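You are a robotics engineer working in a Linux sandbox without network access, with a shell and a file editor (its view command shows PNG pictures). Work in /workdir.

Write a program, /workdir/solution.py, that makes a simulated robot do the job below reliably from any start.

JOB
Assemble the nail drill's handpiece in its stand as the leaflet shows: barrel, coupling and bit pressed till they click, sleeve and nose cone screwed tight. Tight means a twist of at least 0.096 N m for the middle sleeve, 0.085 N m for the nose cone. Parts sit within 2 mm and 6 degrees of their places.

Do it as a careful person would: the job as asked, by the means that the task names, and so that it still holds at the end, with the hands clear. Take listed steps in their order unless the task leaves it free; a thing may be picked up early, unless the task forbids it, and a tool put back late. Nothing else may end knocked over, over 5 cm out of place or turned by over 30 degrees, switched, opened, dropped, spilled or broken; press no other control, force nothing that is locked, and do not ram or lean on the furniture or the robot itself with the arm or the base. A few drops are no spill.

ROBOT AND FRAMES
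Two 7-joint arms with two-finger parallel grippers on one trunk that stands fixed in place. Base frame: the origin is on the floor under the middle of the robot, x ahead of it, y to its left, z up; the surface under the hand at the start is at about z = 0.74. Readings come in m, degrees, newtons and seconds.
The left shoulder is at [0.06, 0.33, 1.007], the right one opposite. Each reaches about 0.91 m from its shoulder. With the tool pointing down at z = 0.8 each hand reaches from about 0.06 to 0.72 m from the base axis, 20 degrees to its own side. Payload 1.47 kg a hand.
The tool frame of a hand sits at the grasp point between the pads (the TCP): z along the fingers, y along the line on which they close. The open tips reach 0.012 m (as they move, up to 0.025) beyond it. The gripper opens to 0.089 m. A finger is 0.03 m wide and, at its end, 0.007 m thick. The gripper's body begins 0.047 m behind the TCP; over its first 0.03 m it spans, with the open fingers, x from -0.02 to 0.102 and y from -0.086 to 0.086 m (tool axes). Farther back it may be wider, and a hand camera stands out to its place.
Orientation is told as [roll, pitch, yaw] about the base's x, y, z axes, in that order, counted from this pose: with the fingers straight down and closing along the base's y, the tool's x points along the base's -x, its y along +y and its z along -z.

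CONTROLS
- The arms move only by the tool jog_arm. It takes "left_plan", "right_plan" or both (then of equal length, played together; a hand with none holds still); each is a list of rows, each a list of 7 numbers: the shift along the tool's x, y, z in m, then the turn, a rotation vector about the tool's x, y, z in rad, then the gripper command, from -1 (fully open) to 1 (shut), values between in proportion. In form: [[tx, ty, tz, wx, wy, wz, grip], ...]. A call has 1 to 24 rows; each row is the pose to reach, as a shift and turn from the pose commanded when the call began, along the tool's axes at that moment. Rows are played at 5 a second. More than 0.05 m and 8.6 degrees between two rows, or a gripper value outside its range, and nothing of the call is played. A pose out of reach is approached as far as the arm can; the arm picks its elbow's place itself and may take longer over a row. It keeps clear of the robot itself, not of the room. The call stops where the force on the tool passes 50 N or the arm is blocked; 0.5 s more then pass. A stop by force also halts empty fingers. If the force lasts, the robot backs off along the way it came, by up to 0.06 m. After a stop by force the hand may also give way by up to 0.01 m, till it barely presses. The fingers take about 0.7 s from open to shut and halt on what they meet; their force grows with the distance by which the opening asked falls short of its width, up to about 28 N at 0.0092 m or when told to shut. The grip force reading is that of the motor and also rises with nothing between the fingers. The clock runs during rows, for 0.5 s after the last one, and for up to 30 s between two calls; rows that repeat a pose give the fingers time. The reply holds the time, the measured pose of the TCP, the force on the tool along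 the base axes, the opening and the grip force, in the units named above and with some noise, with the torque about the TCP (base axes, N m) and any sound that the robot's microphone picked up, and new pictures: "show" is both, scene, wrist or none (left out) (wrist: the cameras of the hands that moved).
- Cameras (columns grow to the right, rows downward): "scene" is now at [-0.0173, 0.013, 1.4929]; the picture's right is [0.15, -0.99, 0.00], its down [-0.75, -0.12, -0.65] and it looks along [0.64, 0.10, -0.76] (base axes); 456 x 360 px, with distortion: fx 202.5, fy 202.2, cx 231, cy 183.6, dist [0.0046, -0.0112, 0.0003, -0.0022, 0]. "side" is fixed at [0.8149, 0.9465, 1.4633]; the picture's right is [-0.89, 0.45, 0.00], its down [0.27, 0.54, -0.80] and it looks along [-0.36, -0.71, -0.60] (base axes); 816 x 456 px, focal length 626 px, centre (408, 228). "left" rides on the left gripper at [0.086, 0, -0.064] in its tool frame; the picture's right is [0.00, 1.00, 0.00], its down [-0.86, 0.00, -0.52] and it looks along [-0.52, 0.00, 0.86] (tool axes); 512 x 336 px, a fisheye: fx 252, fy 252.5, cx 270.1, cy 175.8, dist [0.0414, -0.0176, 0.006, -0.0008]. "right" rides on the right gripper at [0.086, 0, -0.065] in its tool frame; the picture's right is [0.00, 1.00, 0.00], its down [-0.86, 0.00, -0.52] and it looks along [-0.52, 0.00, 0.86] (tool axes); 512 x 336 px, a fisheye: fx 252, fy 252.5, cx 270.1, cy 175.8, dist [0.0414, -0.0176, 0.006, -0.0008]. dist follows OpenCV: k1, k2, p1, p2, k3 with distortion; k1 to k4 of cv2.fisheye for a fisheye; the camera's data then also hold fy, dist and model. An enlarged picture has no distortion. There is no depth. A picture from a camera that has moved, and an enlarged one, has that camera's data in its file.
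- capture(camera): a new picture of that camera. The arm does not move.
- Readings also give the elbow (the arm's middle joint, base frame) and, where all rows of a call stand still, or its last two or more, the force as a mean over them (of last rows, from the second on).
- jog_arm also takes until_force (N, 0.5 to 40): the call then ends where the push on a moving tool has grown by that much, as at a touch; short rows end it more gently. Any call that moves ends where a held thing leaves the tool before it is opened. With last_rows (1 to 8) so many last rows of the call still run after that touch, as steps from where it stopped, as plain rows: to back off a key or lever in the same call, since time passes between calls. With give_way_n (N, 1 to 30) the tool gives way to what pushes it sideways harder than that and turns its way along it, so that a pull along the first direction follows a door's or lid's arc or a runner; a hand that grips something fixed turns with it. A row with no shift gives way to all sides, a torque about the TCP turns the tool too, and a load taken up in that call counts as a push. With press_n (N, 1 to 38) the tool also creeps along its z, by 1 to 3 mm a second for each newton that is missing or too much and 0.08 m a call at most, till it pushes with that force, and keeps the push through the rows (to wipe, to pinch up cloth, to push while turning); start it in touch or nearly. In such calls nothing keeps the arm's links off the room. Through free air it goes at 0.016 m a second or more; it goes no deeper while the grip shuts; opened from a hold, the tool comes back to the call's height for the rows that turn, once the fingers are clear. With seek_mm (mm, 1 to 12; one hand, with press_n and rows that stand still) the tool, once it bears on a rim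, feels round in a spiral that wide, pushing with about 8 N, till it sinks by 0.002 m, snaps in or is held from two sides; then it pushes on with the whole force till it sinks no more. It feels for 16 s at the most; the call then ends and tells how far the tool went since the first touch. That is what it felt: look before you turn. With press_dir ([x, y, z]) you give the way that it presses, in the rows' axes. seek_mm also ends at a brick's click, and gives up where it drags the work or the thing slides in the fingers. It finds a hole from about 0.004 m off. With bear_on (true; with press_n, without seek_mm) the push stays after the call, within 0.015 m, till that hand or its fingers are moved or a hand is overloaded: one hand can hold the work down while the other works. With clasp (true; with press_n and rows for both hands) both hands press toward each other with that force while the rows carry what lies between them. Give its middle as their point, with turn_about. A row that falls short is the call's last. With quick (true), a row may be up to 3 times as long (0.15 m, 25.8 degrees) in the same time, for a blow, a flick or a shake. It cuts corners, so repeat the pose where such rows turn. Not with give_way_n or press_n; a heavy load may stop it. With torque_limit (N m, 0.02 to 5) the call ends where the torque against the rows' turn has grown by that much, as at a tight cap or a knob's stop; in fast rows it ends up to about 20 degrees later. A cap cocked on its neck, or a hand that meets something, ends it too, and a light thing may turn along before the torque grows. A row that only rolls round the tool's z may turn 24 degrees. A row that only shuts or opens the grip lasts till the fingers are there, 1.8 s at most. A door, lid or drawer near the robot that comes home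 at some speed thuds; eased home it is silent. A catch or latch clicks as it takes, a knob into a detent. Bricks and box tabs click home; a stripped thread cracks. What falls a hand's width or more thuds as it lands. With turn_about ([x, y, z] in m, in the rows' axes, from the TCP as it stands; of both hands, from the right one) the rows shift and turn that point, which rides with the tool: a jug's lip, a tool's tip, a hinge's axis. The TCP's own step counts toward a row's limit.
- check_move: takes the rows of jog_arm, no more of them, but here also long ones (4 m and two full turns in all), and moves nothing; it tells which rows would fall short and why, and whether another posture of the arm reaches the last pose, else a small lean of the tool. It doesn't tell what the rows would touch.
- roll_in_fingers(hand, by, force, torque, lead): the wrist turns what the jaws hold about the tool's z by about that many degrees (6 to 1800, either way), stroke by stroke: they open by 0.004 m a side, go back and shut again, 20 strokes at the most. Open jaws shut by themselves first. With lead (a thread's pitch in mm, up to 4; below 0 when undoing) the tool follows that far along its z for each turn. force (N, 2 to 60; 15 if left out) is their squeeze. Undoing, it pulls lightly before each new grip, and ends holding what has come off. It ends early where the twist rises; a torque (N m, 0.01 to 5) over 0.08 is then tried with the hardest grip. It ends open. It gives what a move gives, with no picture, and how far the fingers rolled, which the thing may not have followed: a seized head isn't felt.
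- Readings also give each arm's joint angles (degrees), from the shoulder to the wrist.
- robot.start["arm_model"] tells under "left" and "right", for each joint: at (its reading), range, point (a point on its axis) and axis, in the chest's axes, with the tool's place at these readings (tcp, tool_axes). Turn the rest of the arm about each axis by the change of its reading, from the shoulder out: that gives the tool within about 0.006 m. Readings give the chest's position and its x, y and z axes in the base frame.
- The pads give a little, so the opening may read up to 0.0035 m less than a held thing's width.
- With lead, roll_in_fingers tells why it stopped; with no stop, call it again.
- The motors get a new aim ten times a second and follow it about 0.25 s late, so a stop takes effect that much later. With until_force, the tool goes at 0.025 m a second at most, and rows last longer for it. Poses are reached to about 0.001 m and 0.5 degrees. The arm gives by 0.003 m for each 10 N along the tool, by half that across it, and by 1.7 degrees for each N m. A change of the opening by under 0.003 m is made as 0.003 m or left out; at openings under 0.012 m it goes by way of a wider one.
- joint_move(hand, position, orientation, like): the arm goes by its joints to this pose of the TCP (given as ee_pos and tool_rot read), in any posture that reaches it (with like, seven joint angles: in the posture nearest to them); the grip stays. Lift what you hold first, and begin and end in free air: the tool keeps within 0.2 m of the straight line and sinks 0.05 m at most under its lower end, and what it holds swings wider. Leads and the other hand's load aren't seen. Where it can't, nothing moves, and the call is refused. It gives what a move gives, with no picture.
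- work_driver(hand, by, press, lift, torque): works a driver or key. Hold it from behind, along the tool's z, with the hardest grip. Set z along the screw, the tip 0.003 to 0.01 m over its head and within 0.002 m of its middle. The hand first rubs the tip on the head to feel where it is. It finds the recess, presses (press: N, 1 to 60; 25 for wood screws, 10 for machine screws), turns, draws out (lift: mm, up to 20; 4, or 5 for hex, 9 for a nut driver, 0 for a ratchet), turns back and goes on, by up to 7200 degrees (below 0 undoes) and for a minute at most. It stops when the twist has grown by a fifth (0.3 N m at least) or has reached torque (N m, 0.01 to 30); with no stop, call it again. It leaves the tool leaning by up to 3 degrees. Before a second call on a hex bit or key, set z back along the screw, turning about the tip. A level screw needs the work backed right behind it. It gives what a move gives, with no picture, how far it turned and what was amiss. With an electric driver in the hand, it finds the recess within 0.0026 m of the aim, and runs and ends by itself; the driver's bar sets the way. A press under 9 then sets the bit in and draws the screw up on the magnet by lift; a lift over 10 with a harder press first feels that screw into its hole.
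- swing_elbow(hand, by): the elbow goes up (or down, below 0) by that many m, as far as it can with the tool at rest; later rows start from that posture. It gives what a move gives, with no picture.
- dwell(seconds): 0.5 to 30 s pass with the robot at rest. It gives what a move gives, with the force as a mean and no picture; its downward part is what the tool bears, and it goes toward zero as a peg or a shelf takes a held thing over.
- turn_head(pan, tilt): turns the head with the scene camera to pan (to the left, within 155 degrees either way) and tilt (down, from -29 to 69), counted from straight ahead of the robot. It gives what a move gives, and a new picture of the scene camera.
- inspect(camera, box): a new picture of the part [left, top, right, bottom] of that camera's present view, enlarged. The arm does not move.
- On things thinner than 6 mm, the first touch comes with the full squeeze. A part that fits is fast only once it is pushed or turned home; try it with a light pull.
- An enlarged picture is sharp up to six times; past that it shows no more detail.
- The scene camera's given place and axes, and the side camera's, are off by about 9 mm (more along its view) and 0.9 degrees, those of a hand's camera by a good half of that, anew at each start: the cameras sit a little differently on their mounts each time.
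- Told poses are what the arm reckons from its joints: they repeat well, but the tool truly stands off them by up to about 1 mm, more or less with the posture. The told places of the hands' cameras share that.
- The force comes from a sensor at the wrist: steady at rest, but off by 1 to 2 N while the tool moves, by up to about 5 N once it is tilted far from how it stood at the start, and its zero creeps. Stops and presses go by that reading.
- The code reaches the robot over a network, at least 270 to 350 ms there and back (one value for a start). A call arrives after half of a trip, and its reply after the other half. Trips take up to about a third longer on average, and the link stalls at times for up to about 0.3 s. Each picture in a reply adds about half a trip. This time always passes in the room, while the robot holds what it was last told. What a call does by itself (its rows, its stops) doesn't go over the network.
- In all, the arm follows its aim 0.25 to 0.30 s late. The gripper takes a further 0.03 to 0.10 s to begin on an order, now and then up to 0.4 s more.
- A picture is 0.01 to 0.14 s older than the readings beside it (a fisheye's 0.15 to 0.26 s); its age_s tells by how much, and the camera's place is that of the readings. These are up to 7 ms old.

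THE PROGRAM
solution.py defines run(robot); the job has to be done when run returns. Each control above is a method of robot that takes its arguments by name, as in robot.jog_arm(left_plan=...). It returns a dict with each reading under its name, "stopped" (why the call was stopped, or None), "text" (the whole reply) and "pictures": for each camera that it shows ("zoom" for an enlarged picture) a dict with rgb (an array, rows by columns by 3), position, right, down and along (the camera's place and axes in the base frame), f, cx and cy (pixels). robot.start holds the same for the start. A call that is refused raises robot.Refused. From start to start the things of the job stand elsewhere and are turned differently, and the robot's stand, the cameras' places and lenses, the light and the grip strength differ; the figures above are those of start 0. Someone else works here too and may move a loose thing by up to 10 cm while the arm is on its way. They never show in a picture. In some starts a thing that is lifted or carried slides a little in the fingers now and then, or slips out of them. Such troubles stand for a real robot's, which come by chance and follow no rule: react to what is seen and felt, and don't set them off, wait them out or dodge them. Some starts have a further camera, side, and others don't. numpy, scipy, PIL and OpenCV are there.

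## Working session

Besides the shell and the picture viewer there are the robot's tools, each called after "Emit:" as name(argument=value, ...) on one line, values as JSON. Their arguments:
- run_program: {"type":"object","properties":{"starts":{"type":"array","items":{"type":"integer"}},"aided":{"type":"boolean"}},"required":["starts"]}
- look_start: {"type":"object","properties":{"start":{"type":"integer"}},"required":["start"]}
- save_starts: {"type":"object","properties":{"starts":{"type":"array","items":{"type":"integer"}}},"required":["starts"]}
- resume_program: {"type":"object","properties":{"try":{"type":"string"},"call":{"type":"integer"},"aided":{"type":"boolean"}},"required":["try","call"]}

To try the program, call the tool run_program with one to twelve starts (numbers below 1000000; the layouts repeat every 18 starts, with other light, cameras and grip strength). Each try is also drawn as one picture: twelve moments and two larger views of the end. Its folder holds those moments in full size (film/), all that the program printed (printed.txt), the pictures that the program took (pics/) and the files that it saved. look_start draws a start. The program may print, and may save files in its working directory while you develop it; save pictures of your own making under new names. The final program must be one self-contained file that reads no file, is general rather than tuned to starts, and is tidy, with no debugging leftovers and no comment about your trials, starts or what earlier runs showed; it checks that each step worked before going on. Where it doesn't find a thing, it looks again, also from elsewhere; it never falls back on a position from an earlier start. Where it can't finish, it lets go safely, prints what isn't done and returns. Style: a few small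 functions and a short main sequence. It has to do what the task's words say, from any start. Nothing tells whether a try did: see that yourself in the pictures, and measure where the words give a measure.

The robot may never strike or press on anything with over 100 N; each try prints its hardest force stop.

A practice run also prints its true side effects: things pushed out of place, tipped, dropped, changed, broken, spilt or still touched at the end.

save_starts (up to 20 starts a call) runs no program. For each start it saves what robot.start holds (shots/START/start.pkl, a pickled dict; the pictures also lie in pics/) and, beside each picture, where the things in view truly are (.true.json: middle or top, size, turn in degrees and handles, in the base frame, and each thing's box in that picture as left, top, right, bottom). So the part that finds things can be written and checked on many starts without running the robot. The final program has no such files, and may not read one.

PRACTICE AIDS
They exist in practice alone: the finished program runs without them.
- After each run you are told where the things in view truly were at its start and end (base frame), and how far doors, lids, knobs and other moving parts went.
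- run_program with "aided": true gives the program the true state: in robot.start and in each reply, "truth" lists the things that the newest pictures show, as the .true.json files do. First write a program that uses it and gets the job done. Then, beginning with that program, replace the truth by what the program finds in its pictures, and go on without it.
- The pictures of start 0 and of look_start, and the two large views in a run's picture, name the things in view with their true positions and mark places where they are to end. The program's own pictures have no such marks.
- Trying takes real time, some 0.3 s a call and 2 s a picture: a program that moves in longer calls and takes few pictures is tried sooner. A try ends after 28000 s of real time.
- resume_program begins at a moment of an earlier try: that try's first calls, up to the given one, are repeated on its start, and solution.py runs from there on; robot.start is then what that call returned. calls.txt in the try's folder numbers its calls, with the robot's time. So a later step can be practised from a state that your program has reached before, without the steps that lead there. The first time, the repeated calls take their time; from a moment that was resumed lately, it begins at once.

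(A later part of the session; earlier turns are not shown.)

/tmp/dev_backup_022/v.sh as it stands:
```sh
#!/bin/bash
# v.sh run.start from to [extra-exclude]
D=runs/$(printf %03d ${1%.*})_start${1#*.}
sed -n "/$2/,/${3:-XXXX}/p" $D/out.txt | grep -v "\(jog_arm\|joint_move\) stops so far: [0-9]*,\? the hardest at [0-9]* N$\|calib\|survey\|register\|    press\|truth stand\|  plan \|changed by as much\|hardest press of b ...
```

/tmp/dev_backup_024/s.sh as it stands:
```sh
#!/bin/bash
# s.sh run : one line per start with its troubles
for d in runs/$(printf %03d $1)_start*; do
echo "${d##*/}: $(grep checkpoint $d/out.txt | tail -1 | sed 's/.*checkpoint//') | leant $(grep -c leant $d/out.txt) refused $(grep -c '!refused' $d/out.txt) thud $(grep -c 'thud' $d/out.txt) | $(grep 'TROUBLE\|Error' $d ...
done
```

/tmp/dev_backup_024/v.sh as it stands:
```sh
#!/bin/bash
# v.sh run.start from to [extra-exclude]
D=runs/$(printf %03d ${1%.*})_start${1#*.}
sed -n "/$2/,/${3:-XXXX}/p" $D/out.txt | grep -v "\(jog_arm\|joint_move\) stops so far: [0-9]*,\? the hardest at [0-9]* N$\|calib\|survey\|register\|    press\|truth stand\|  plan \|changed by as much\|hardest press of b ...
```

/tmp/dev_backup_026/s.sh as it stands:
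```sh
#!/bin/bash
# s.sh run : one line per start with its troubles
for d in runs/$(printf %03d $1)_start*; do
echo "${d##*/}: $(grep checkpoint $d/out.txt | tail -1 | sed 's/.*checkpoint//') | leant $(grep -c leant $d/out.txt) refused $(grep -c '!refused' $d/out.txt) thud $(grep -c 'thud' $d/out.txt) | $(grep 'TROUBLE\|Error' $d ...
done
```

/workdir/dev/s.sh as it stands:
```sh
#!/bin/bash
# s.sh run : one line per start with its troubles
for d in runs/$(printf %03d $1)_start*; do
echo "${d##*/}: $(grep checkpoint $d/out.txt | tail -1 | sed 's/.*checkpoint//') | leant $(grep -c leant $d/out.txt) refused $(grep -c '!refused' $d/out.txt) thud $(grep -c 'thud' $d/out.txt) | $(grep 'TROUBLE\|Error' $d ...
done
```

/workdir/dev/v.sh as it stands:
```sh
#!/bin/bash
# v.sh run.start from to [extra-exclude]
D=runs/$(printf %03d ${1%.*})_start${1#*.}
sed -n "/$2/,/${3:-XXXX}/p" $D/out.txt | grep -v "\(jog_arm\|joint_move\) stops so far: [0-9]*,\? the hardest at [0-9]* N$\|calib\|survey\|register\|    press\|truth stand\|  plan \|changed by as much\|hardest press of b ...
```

```bash
cd /workdir; dev/s.sh 29 | cut -c1-110; W=140 dev/v.sh 29.70 "done motor" "XXX" | head -48; ls runs/029_start70/d_*coupling* | head
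```

```text
029_start54:  661 done bit t 1643.2 | leant 0 refused 0 thud 0 | 
029_start57:  605 done bit t 1515.9 | leant 0 refused 0 thud 0 | 1 the nose cone is not where it was;
029_start60:  661 done bit t 1701.0 | leant 0 refused 1 thud 0 | 1 a part slipped out of the fingers;
029_start61:  626 done bit t 1669.2 | leant 0 refused 1 thud 0 | 1 the fingers missed the barrel;
029_start62:  579 done bit t 1460.2 | leant 0 refused 1 thud 0 | 
029_start64:  602 done lock ring t 1599.5 | leant 0 refused 0 thud 0 | 2 the nose cone is not where it was;1 t
029_start66:  598 done bit t 1489.8 | leant 0 refused 0 thud 0 | 2 the left hand cannot get there;
029_start67:  640 done bit t 1554.9 | leant 0 refused 0 thud 0 | 1 the nose cone is not where it was;
029_start68:  671 done bit t 1577.2 | leant 0 refused 0 thud 0 | 1 the motor was not made out from above;1 the
029_start69:  631 done bit t 1615.0 | leant 0 refused 0 thud 0 | 1 the fingers missed the bit;
029_start70:  228 done motor t 592.9 | leant 0 refused 0 thud 0 | 2 the coupling was not made out from above;1
029_start71:  661 done bit t 1662.8 | leant 0 refused 0 thud 0 | 1 the nose cone is not where it was;
== checkpoint 228 done motor t 592.9
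grasp left 0.021 [[-0.545 0.839 0.0] [0.012 -0.019 0.017]] direct
last look 0.670 [0.361 -0.352 -0.640] 0.478
at grasp [0.727 0.027 -0.025] [0.4 -0.9 -0.5] None
closed 0.012 27.9 [0.4 -0.7 -0.5]
lifted 0.012 [0.7 -0.5 -0.5]
held [-0.411 2.010 0.325] tilt 0.652 score [0.41 0.46 0.46 0.46] off [-0.865 1.760]
poised [-0.967 0.136 97.5] [0.8 -0.4 -0.8]
lowered to [-0.019 0.482 95.0] [0.9 -0.2 0.3]
truth coupling [0.601 -0.001 0.856] yaw 121.0 tilt 1 [0.847 0.865]
wiggled to [0.153 0.388 94.1] [1.4 0.2 3.1]
truth coupling [0.602 -0.001 0.855] yaw 121.0 tilt 1 [0.846 0.864]
lowered to [0.363 0.499 93.0] [1.5 0.5 0.9]
truth coupling [0.602 -0.001 0.854] yaw 121.0 tilt 1 [0.845 0.863]
held [0.583 -0.673 -0.025] tilt 0.455 score [0.37 0.37 0.37 0.37] off [0.336 -0.339]
checked 93.1
truth coupling [0.601 -0.001 0.854] yaw 121.0 tilt 1 [0.845 0.863]
lowered to [2.269 -2.678 89.5] [1.0 -0.3 -0.6]
truth coupling [0.603 -0.003 0.852] yaw 128.0 tilt 14 [0.842 0.863]
measured [0.232 -2.201 90.5] tilt 0.642 0.532
truth coupling [0.603 -0.003 0.852] yaw 128.0 tilt 14 [0.842 0.863]
over right [1.274 -4.159 0.543] 0.0 0.193 2.9 [150.0 0.0]
TROUBLE the coupling was not made out from above
truth coupling [0.603 -0.003 0.852] yaw 128.0 tilt 14 [0.842 0.863]
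over right [1.062 -3.573 0.800] 0.0 0.196 2.6 [150.0 0.0]
TROUBLE the coupling was not made out from above
truth coupling [0.603 -0.003 0.852] yaw 128.0 tilt 14 [0.842 0.863]
over right [0.861 -4.028 0.285] 0.0 0.207 1.9 [150.0 0.0]
off centre [0.479 -3.002] 0.342
TROUBLE the coupling sits askew
truth coupling [0.603 -0.003 0.852] yaw 128.0 tilt 14 [0.842 0.863]
grasp left 0.021 [[0.106 -0.061 -0.993] [-0.001 0.001 0.031]] direct
last look 0.418 [-0.255 0.405 -0.221] 9.059
at grasp [-0.371 0.829 -0.252] [0.6 -1.1 -0.6] None
closed 0.011 27.6 [0.6 -0.5 -0.2]
lifted 0.011 [0.6 -1.2 -1.5]
TROUBLE the motor is not where it was
truth coupling [0.61 0.002 0.897] yaw 111.0 tilt 10 [0.887 0.908]
put down [4.672 -7.510 56.2] [0.1 -0.8 -1.4]
examine right [0.436 -0.009 0.755] nose cone 0.327
#376 found spindle 0.15 alt 0.13 flip 0.07 err 272.7 tilt 0/0 [0.416 -0.012 0.774] [0.01 -0.01 1.0]
examine right [0.430 -0.011 0.758] nose cone 0.330
examine right [0.505 -0.061 0.758] coupling 0.221
#397 found nose cone 0.10 alt 0.09 flip 0.08 err 185.5 tilt 68/107 [0.482 -0.04 0.754] [-0.93 0.03 0.37]
examine left [0.692 0.135 0.758] spindle 0.401
examine left [0.472 0.171 0.758] nose cone 0.199
#417 found spindle 0.19 alt 0.18 flip 0.18 err 386.6 tilt 90/0 [0.488 0.188 0.748] [-0.0 1.0 -0.0]
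examine left [0.641 0.163 0.764] middle sleeve 0.088
runs/029_start70/d_233_pick_coupling.jpg
runs/029_start70/d_251_insert_coupling.jpg
runs/029_start70/d_269_insert_coupling.jpg
runs/029_start70/d_273_measure_coupling.jpg
runs/029_start70/d_283_over_coupling.jpg
runs/029_start70/d_289_over_coupling.jpg
runs/029_start70/d_338_over_coupling.jpg
runs/029_start70/d_344_pick_coupling.jpg
```

```bash
cd /workdir && ls && ls dev runs | head -100 && wc -l dev/[1-8][0-9]_*.py && cat full.sh res.sh
```

```text
__pycache__
dev
full.sh
mk.sh
old
out.sh
pics
res.sh
runs
shots
solution.py
start0
summ.py
dev:
10_geom.py
20_arm.py
30_vision.py
40_parts.py
45_scene.py
50_seeing.py
60_grasp.py
70_handling.py
80_assembly.py
base.py
e1.py
e2.py
e3.py
e4.py
e5.py
e6.py
e7.py
e8.py
fake.py
hooks.py
main.py
off.py
s.sh
sheet.py
v.sh
x.py

runs:
002_start0
003_start0
004_start0
005_start2
006_start1
007_start1
008_start1
009_start1
010_start1
011_start1
012_start1
013_start1
014_start18
014_start20
014_start21
014_start22
014_start23
014_start24
015_start0
015_start1
015_start10
015_start11
015_start12
015_start7
015_start8
015_start9
016_start1
016_start3
017_start0
017_start10
017_start11
017_start12
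017_start13
017_start2
017_start4
017_start5
017_start6
017_start7
017_start8
017_start9
018_start0
018_start2
018_start4
018_start5
019_start5
020_start5
021_start5
022_start10
022_start2
022_start4
022_start5
022_start6
022_start7
022_start8
022_start9
023_start8
024_start1
024_start11
024_start12
024_start13
024_start14
024_start15
024_start16
024_start17
024_start3
024_start4
024_start5
024_start9
025_start14
026_start30
026_start32
   92 dev/10_geom.py
  292 dev/20_arm.py
  163 dev/30_vision.py
  143 dev/40_parts.py
  168 dev/45_scene.py
  178 dev/50_seeing.py
  126 dev/60_grasp.py
  101 dev/70_handling.py
  315 dev/80_assembly.py
 1578 total
#!/bin/bash
./mk.sh dev/[1-8][0-9]_*.py dev/hooks.py dev/main.py; python3 -m py_compile solution.py
#!/bin/bash
# res.sh run start checkpoint expfile
D=runs/$(printf %03d $1)_start$2; echo "STATE = '$(cat $D/cp_$(printf %03d $3)_*)'" > /tmp/state.py
cat dev/[1-8][0-9]_*.py dev/hooks.py /tmp/state.py "${@:4}" > solution.py; basename $D
```

```bash
cd /workdir && cat dev/80_assembly.py
```

```text
# ---------------------------------------------------------------- work at the stack

LEANS = (0, 8, 16)


def upright_at(arm, place):
    """The tool's pose that stands the held part upright on a place, with the least turn."""
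    return along(place, UP, (arm.tool @ arm.held)[:3, 0]) @ inverse(arm.held)


def foot_height(arm, bench):
    return (arm.tool @ arm.held - bench.stand)[2, 3]


def watch(arm, bench, part):
    """Points a hand's camera at the top of the stack from its own side and low down, at a wide angle to where it was,
    and so that the other hand hides little of a part that it holds."""
    target, holder = bench.on_axis(bench.top()), arm.other
    offsets = grid(range(-10, 111, 10), (-2, 6, 16))
    directions = np.array([heading(180 - arm.side * azimuth, elevation) for azimuth, elevation in offsets])
    costs = 9 * (directions @ unit((arm.tool @ arm.CAMERA)[:3, 3] - target)) ** 2 + abs(offsets[:, 1] - 6) / 20
    if holder.held is not None:
        hand = hand_solids(holder.tool, holder.opening)
        shown = np.sqrt([1 + len(part.outline(holder.tool @ holder.held, target + 0.22 * way, hand)[0]) for way in directions])
        costs += 6 * (1 - shown / shown.max())
    aim(arm, bench, target, directions, 0.22, costs + 0.5 * RANDOM.random(len(costs)))


def side_view(arm, bench, part, where):
    """A picture of a part on or over the stack. Its camera is shifted till the mouth of the part's host shows where
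    it is reckoned to be, as the stack may lean a little."""
    host, mouth = part.host, bench.fitted[part.host] + part.host.length
    low, high = min(mouth, part.entry) - 0.027, (where - bench.stand)[2, 3] + part.length + 0.01
    view = arm.picture(bench.on_axis((low + high) / 2), high - low)
    return registered(view, bench, part, where, arm.other)


def registered(view, bench, part, where, holder):
    host = part.host
    mouth, (right, down, ahead) = bench.on_axis(bench.fitted[host] + host.length), view.camera[:3, :3].T
    blinds = hand_solids(holder.tool, holder.opening) + part.solids(where)
    guides = [other for other in bench.fitted if other is host or other not in (part, STAND, BARREL, MOTOR, COUPLING)]
    points, lines = map(np.concatenate, zip(*(guide.outline(pose(bench.on_axis(bench.fitted[guide])), view.eye, blinds + bench.stack(guide))
                                              for guide in guides)))
    spreads = [[[*shift * right, 0, 0, 0], [*shift / 2 * down, 0, 0, 0], [0, 0, 0, *ahead * (0.005 if host is STAND else 0.02)]]
               for shift in (2 * MM, 5 * MM)]
    moved, score = max((align(lambda at, _: (apply(at, points), lines @ at[:3, :3].T), pose(), mouth, [view], spread, rounds=18)
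                        for spread in spreads), key=last)
    say('    register', host.name, score, (apply(moved, mouth) - mouth) * 1e3, angle(moved[:3, 2], UP), 'from', round(azimuth_of(-ahead)), round(90 - angle(-ahead, UP)))
    if score < 0.16:
        raise Trouble(f"the {host.name} is not where it was")
    view.camera = pose(mouth - apply(moved, mouth)) @ view.camera
    return view


def observe(arm, bench, part):
    """Measures, in two pictures from the other hand, how the held part hangs over its host, and tells by how much that
    differs from what was reckoned. It may have slid between the pads."""
    where, views = arm.tool @ arm.held, []
    NOTE.update(where=where, part=part.name, arm=arm.name, stand=bench.stand)
    for _ in range(2):
        if views or not arm.other.sees(where[:3, 3]):
            watch(arm.other, bench, part)
        views.append(side_view(arm.other, bench, part, where))
    blinds, (x, y, z) = hand_solids(arm.tool, arm.opening) + bench.stack(), arm.tool[:3, :3].T
    spreads = [[[*slide * x, 0, 0, 0], [*1.5 * MM * y, 0, 0, 0], [*slide * z, 0, 0, 0], [0, 0, 0, *20 * slide * y],
                [0, 0, 0, *0.015 * unit(np.cross(y, where[:3, 2]))]] for slide in (1.2 * MM, 2 * MM, 4 * MM, 4 * MM)]
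    results = [align(lambda at, eye: part.outline(at, eye, blinds), where, part.middle(where), views, spread, rounds=18) for spread in spreads]
    seen, score = max(results, key=lambda result: result[1] / (1 + norm(part.middle(result[0] - where)) / part.length))
    say('  held', (seen - where)[:3, 3] * 1e3, 'tilt', angle(seen[:3, 2], UP), 'score', [round(r[1], 2) for r in results], 'off', (seen - bench.stand)[:2, 3] * 1e3)
    DEBUG(views, [(part, seen), (part.host, pose(bench.on_axis(bench.fitted[part.host])))], blinds)
    if score < 0.18:
        return np.inf
    arm.held = inverse(arm.tool) @ seen
    return norm(apply(seen - where, [[0, 0, 0], [0, 0, 0.03]]), axis=1).max()


def line_up(arm, bench, part):
    """Holds the part upright just over the stack: a little short of its axis, as the arm yields outward when it pushes.
    The joints move in steps, so it takes some tries to come close."""
    for _ in range(3):
        change = observe(arm, bench, part)
        seated = upright_at(arm, bench.on_axis(part.seat + part.slack))
        if hand_room(seated[None], part.width, bench.solids(), seated[:3, 3])[0] < -5 * MM:
            raise Trouble(f"the {part.name} sits too far askew in the fingers")
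        arm.jog(upright_at(arm, bench.on_axis(bench.top() + 7 * MM)), pace=0.004)
        if change < 4 * MM:
            break
    else:
        raise Trouble(f"the {part.name} was not made out in the fingers")
    place = bench.on_axis(bench.top()) + 0.3 * MM * unit((arm.chain.points[0] - bench.on_axis(0)) * [1, 1, 0])
    for height in (3.5, 2, 3, 1.5, 2.5, 1.5):
        arm.jog(upright_at(arm, place + height * MM * UP), pace=0.002)
        if norm((arm.tool @ arm.held)[:2, 3] - place[:2]) < 0.35 * MM and height < 3.5:
            break


def lower(arm, bench, part):
    """Lowers the held part till it bears, feels round if that is on a rim, pushes a snug part in far enough to stay,
    and tells whether it has gone in."""
    def sink_to(height, force):
        arm.jog(arm.shifted((height - foot_height(arm, bench)) * UP), pace=0.0014, until_force=force)
        say('  lowered to', (arm.tool @ arm.held - bench.stand)[:3, 3] * 1e3, arm.reading('contact_force')); tell_truth(part)

    unloaded, clicks, mouth = arm.reading("contact_force")[2], arm.rig.clicks, part.entry + 1.5 * MM * part.snug
    say('  poised', (arm.tool @ arm.held - bench.stand)[:3, 3] * 1e3, arm.reading('contact_force'))
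    sink_to(part.seat - 2.5 * MM, 6)
    if part is COUPLING and arm.rig.clicks == clicks and foot_height(arm, bench) < SLACK_COUPLING:
        arm.held = flipped(part, arm.held)
        raise Trouble("the coupling is upside down")
    if foot_height(arm, bench) > part.entry:
        spiral = [arm.shifted(1.4 * MM * min(1, step / 4, (24 - step) / 8) * heading(45 * step)) for step in range(1, 25)]
        arm.jog(*spiral, press_n=max(1, 4 + unloaded), press_dir=(-UP @ arm.tool[:3, :3]).tolist())
        say('  wiggled to', (arm.tool @ arm.held - bench.stand)[:3, 3] * 1e3, arm.reading('contact_force')); tell_truth(part)
    for force in (12, 20, 25):
        if part.snug and arm.rig.clicks == clicks and foot_height(arm, bench) < mouth:
            sink_to(part.seat - force * 0.6 * MM, force)
        for _ in range(4):
            push = arm.reading("contact_force")[2] - unloaded
            if push > 1.5:
                arm.jog(arm.shifted(0.45 * MM * push * UP))
        if part is BEARING:  # the fingers hide it in its seat
            break
        if abs(foot_height(arm, bench) - part.entry) < 3 * MM:
            observe(arm, bench, part)
            say('  checked', foot_height(arm, bench) * 1e3); tell_truth(part)
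        if not part.entry < foot_height(arm, bench) < mouth:
            break
    return foot_height(arm, bench) < mouth


def insert(arm, bench, part):
    """Brings the held part over the stack, puts it into its host and lets go; tells whether it clicked."""
    TAG[0] = 'insert ' + part.name
    drop, clicks = bench.drop(part), arm.rig.clicks
    goals = docks_at(bench.on_axis(part.seat + drop)) @ inverse(arm.held)
    seated = pose(-drop * UP) @ goals
    cramped = hand_room(pose(part.slack * UP) @ seated, part.width, bench.solids(), bench.on_axis(0.1)) < -MM
    far = arm.chain.postures(seated, bench.solids())[1] == np.inf
    arm.reach(goals, bench.solids() + [bench.layer(drop)], sprawl(arm, goals) + 9 * cramped + 9 * far, room=MM)
    for _ in range(5):
        line_up(arm, bench, part)
        if lower(arm, bench, part):
            break
        arm.jog(arm.shifted((bench.top() + 8 * MM - foot_height(arm, bench)) * UP), pace=0.005)
    else:
        raise Trouble(f"the {part.name} does not go in")
    bench.fitted[part] = max(part.seat, foot_height(arm, bench))
    let_go(arm, part)
    return arm.rig.clicks > clicks


def measure(arm, bench, part):
    """Finds from the side how far a part that was put on the stack stands over its seat."""
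    TAG[0] = 'measure ' + part.name
    for attempt in range(3):
        if attempt or not arm.sees(bench.on_axis(bench.top())):
            watch(arm, bench, part)
        view = side_view(arm, bench, part, pose(bench.on_axis(bench.fitted[part])))
        blinds = hand_solids(arm.other.tool, arm.other.opening) + bench.stack(without=part)
        where, score = max((fit(part, pose(bench.on_axis(height)), [view], 0.0006, 1.5, 0.002, blinds, rounds=18)
                            for height in (part.seat, part.seat + 4 * MM, bench.fitted[part])), key=last)
        say('  measured', (where - bench.stand)[:3, 3] * 1e3, 'tilt', angle(where[:3, 2], UP), score); tell_truth(part, STAND)
        DEBUG([view], [(part, where), (part.host, pose(bench.on_axis(bench.fitted[part.host])))], blinds)
        height = (where - bench.stand)[2, 3]
        if score * max(0.7, part.likeness(where, [view], blinds)) > 0.2 and height > part.seat - 3 * MM:
            bench.fitted[part] = height
            return height - part.seat
    bench.lose(part, bench.on_axis(0))
    raise Trouble(f"the {part.name} is not on the stack")


def off_centre(bench, part, where, views):
    """How far views from above show a part's foot to be from the axis of its host, if they show the host."""
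    halfway = pose((where - bench.stand)[:3, 3] * [0.5, 0.5, 0] + bench.on_axis(part.host.seat))
    host, score = fit(part.host, halfway, views, 0.0015, 1, 0.0005, bench.stack(without=part.host), rounds=18)
    say('  off centre', apply(inverse(host), where[:3, 3])[:2] * 1e3, score)
    return norm(apply(inverse(host), where[:3, 3])[:2]) * (score > 0.25)


def tips_at(place, azimuth, lean, opening):
    """The tool's pose with the fingertips at a place, pointing down or leaning toward the robot to reach farther."""
    return pose(place) @ turn([0, 1, 0], -lean) @ pose(axes=TOOL_DOWN) @ turn(UP, azimuth) @ pose([0, 0, -fingertip(opening)])


def over_stack(rig, bench, part, opening):
    """Brings the hand that reaches best over the topmost part. Gives its arm, the middle of the part, and the tool's azimuth."""
    TAG[0] = 'over ' + part.name
    where, options = pose(bench.on_axis(bench.fitted[part])), grid(range(0, 360, 30), LEANS)
    goals = np.array([tips_at(bench.on_axis(bench.top() + 0.03), *option, opening) for option in options])
    arm = min(rig.arms, key=lambda each: (each.chain.postures(goals, bench.solids())[1] + options[:, 1] / 2).min())
    park(arm.other, bench)
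    best = arm.reach(goals, bench.solids(), options[:, 1] / 2, room=0.01)
    arm.jog(opening=max(opening, 0.03))
    goal, views, blinds = goals[best], [], bench.stack(without=part)
    for spin in (-90 * np.sign(arm.joints[6] * arm.chain.forward(arm.joints[None])[2][0, 6] @ goal[:3, 2]), 0):
        arm.jog(goal @ turn(UP, spin))
        views.append(arm.picture(part.middle(where), part.length + 0.04))
        views[-1].ignored = views[-1].cover(hand_solids(arm.tool, arm.opening), MM)
    seen, score = max((fit(part, start, views, 0.0015, 8 * (start is not where), 0.001, blinds, rounds=18)
                       for start in cocked(part, where)), key=last)
    say('  over', arm.name, (seen - where)[:3, 3] * 1e3, angle(seen[:3, 2], UP), score, np.degrees(arm.joints[6]), options[best]); DEBUG(views, [(part, seen)], blinds)
    if score < 0.2:
        raise Trouble(f"the {part.name} was not made out from above")
    if angle(seen[:3, 2], UP) > 10 or (part.snug and off_centre(bench, part, seen, views) > 2.2 * MM):
        del bench.fitted[part]
        bench.loose[part] = seen
        raise Trouble(f"the {part.name} sits askew")
    arm.jog(opening=opening)
    return arm, part.middle(seen), options[best, 0]


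def press(rig, bench, part, again):
    """Pushes a part down with a fingertip, harder and harder, till it clicks. The arm yields sideways under the load:
    that is made up for on the way down and undone on the way up, so as not to drag the stack. Gives the arm and
    whether the part has clicked or, if it is not one that clicks, was felt to be home."""
    arm, middle, azimuth = over_stack(rig, bench, part, 0.0)
    goals = np.array([tips_at(middle + part.length / 2 * UP, azimuth, lean, 0.0) for lean in LEANS])
    reached = arm.chain.solve(pose(5 * MM * UP) @ goals, np.array([arm.joints] * len(goals)))[1]
    goal = goals[reached.argmax()] @ pose([0, 3.5 * MM if part is BIT else 0, 0])
    home = (goal[:3, 3] - middle + bench.on_axis(part.seat + part.length / 2))[2]
    clicks, unloaded, most = rig.clicks, arm.reading("contact_force")[2], 43 if part.clicks or again else 35 if part.snug else 18
    arm.jog(pose(5 * MM * UP) @ goal, pace=0.008)
    pushes, aside = [0.0], np.zeros(3)
    while rig.clicks == clicks and pushes[-1] < most and arm.tool[2, 3] > home - 4 * MM and len(pushes) < 24:
        back = np.clip((goal - arm.tool)[:3, 3], -1.5 * MM, 1.5 * MM) * [1, 1, 0]
        stopped = arm.jog(arm.shifted(back - np.clip((most - pushes[-1]) / 4, 1, 3.5) * MM * UP), pace=0.002)["stopped"]
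        pushes.append(arm.reading("contact_force")[2] - unloaded)
        aside += back * (pushes[-1] > 2)
        say('    press', (arm.tool - goal)[:3, 3] * 1e3, arm.reading("contact_force"), (arm.tool[2, 3] - home) * 1e3)
        if stopped:
            break
    done = rig.clicks > clicks if part.clicks else arm.tool[2, 3] - home < (2 if again else 1) * MM
    release = pushes[-1] * (0.8 * MM * UP - aside / max(1, *pushes))
    arm.jog(arm.shifted(release), arm.shifted(release + 0.025 * UP), pace=0.006)
    say('    released', release * 1e3, (arm.tool - goal)[:3, 3] * 1e3)
    return arm, done


def screw(rig, bench, part, again):
    """Turns a part down its thread till the twist is well over what it needs, drawing a stack that leans upright;
    gives the arm and whether it got there."""
    opening = part.width + 9 * MM
    arm, middle, azimuth = over_stack(rig, bench, part, opening)
    height = max(part.grip[0] + 1.5 * MM, part.grip[1] - 0.016) - part.length / 2
    goal = tips_at(middle + np.r_[0.6 * (bench.stand[:3, 3] - middle)[:2], height], azimuth, 0, opening)
    arm.jog(pose(0.012 * UP) @ goal, goal, pace=0.004, until_force=6)
    if again:
        rig.call("roll_in_fingers", hand=arm.name, by=-360, force=40, lead=-PITCH)
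    for _ in range(3):
        stopped = rig.call("roll_in_fingers", hand=arm.name, by=900, force=20, torque=1.35 * part.tight, lead=PITCH)["stopped"]
        say('    rolled', (arm.tool - goal)[:3, 3] * 1e3, arm.reading('contact_force'))
        if stopped:
            break
    arm.jog(opening=opening)
    arm.jog(arm.shifted((bench.top() - bench.fitted[part] + 0.02) * UP), pace=0.012)
    return arm, "torque" in (stopped or "")


def assemble(rig, bench, part):
    """Puts a part in its place and makes it fast, going over a step again where it did not work."""
    free, fast, efforts = not (part.snug or part.tight), False, 0
    for attempt in range(10):
        try:
            free_hands(rig, bench, part)
            if attempt % 3 == 2:
                calibrate(rig, bench)
            if part in bench.fitted and efforts >= 3:
                loosen(nearer(rig, bench.on_axis(0)), bench, part)
            if part not in bench.fitted:
                arm = fetch(rig, bench, part)
                fast, efforts = insert(arm, bench, part), 0
                if measure(arm.other, bench, part) < TOLERANCE and (fast or free):
                    return True
            efforts += 1
            arm, done = (screw if part.tight else press)(rig, bench, part, again=efforts > 1)
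            fast = done or (fast and part.clicks)
            if measure(arm, bench, part) < TOLERANCE and fast:
                return True
            raise Trouble(f"the {part.name} is not home")
        except Trouble as trouble:
            print(f"Trouble: {trouble}.")
            say('TROUBLE', trouble); tell_truth(part)
    with contextlib.suppress(Trouble):
        free_hands(rig, bench, part)
    return False


def prepare(rig, bench):
    """Finds the stand and the parts; tells whether the stand was found."""
    for _ in range(3):
        try:
            get_bearings(rig, bench)
            search(rig, bench, LEAFLET_ORDER)
            checkpoint('searched', rig, bench)
            return True
        except Trouble as trouble:
            print(f"Trouble: {trouble}.")
            say('TROUBLE', trouble)
    return False


def run(robot):
    rig, bench, undone = Rig(robot), Bench(), list(LEAFLET_ORDER)
    if prepare(rig, bench):
        while undone and assemble(rig, bench, undone[0]):
            bench.fitted[undone[0]] = undone[0].seat
            checkpoint('done ' + undone[0].name, rig, bench)
            undone.pop(0)
    for arm in rig.arms:
        with contextlib.suppress(Trouble):
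            park(arm, bench)
    print("Not fitted: " + ", ".join(part.name for part in undone) if undone else "The handpiece is assembled.")
```

```bash
cd /workdir && cat dev/70_handling.py
```

```text
# ---------------------------------------------------------------- picking and carrying

def take_hold(arm, part, where):
    """Notes how a part sits in the hand: the pads have centred it."""
    held = inverse(arm.tool) @ where
    middle, axis = part.middle(held) * [1, 0, 1], unit(held[:3, 2] * [1, 0, 1])
    arm.held = along(middle - axis * part.length / 2, axis, UP + [1e-3, 0, 0])
    arm.load = np.array([[*apply(arm.held, [0, 0, z]), r] for r, z0, z1 in part.bands
                         for z in np.linspace(min(z0 + r / 2, z1), max(z1 - r / 2, z0), 4)])
    arm.source = arm.tool @ arm.held


def lift(arm, bench, part):
    """Raises a part that was just taken; one that lay behind the leaflet is drawn out sideways first."""
    behind, aside, _ = apply(inverse(bench.leaflet), part.middle(arm.source))
    way_out = np.sign(aside) * max(0, LEAFLET[1] + part.length / 2 + 0.012 - abs(aside)) * (behind > 0) * bench.leaflet[:3, 1]
    arm.jog(arm.shifted(4 * MM * UP), arm.shifted(4 * MM * UP + way_out), arm.shifted(0.025 * UP + way_out), pace=0.004)
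    arm.jog(arm.shifted(0.04 * UP), pace=0.015)


def pick(arm, bench, part, tool, opening):
    """Takes a part up, after a last look at whether it is still there."""
    TAG[0] = 'pick ' + part.name
    where, above = bench.loose[part], tool @ pose([0, 0, -0.06])
    park(arm.other, bench)
    arm.jog(opening=opening)
    arm.reach([above], bench.solids(), room=0)
    blinds = hand_solids(arm.tool, arm.opening) + bench.solids(without=part)
    view = arm.picture(part.middle(where), part.length + 0.03)
    seen, score = fit(part, where, [view], 0.0015, 1.5, 0.0003, blinds)
    say('  last look', score, (part.middle(seen) - part.middle(where)) * 1e3, angle(seen[:3, 2], where[:3, 2]))
    DEBUG([view], [(part, seen)], blinds)
    bench.lose(part, part.middle(where))
    if score < 0.9 * part.clear:
        raise Trouble(f"the {part.name} is not where it was")
    tool = seen @ inverse(where) @ tool
    blocked = arm.jog(tool @ pose([0, 0, -0.025]), pace=0.005, until_force=8)["stopped"]
    blocked = blocked or arm.jog(tool, pace=0.003, until_force=6)["stopped"]
    say('  at grasp', (inverse(tool) @ arm.tool)[:3, 3] * 1e3, arm.reading('contact_force'), blocked)
    if norm((arm.tool - tool)[:3, 3]) < 3.5 * MM:
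        arm.jog(opening=0, hold=1)
    say('  closed', arm.opening, arm.reading('finger_force'), arm.reading('contact_force'))
    if not -3.5 * MM < arm.opening - part.width < 2 * MM:
        arm.jog(opening=opening)
        arm.jog(above, pace=0.01)
        raise Trouble(f"the fingers missed the {part.name}")
    take_hold(arm, part, seen)
    lift(arm, bench, part)
    say('  lifted', arm.opening, arm.reading('contact_force'))


def let_go(arm, part):
    """Opens the fingers a little and draws the hand away."""
    arm.held, arm.load = None, np.zeros((0, 4))
    arm.jog(opening=part.width + 8 * MM, hold=1)
    arm.jog(pose(0.05 * UP) @ arm.tool @ pose([0, 0, -0.015]), pace=0.012)


def put_down(arm, bench, part, docks):
    """Sets the held part down in the easiest of several poses, sooner in the first ones."""
    goals = docks @ inverse(arm.held)
    low = hand_room(goals, part.width, bench.solids(), docks[0][:3, 3]) < -MM
    park(arm.other, bench)
    costs = 3 * goals[:, 2, 2] + 50 * low + np.linspace(0, 4, len(docks))
    goal = goals[arm.reach(pose(0.04 * UP) @ goals, bench.solids(), costs, room=0.005)]
    arm.jog(pose(-2 * MM * UP) @ goal, pace=0.002, until_force=5)
    say('  put down', (arm.tool - goal)[:3, 3] * 1e3, arm.reading('contact_force'))
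    bench.lose(part, part.middle(arm.tool @ arm.held))
    let_go(arm, part)


def fetch(rig, bench, part):
    """Takes a part up in a grasp that suits the stack, by way of the table if need be, and gives the arm that has it."""
    for detour in (6, 12, 18):
        if part not in bench.loose:
            search(rig, bench, [part])
        if part not in bench.loose:
            break
        arm, grasp, docks = plan_pick(rig, bench, part, detour)
        say('  grasp', arm.name, grasp[1], (inverse(bench.loose[part]) @ grasp[0])[:3, 2:].T.round(3), 'direct' if docks is None else 'staged')
        bench.shunned.append(grasp[0])
        pick(arm, bench, part, *grasp)
        bench.shunned.clear()
        if docks is None:
            return arm
        put_down(arm, bench, part, docks)
    raise Trouble(f"the {part.name} could not be fetched")


def free_hands(rig, bench, part):
    """Puts a part that is still held down, or notes where it slipped out."""
    for arm in rig.arms:
        if arm.held is not None and arm.opening < 1.2 * MM:
            bench.lose(part, part.middle(arm.tool @ arm.held))
            arm.held, arm.load = None, np.zeros((0, 4))
            arm.jog(opening=0.04)
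        if arm.held is not None:
            arm.jog(arm.shifted(0.03 * UP))
            put_down(arm, bench, part, np.array([*standing_docks(bench, part), *lying_docks(bench, part, range(0, 360, 30)), arm.source]))
```

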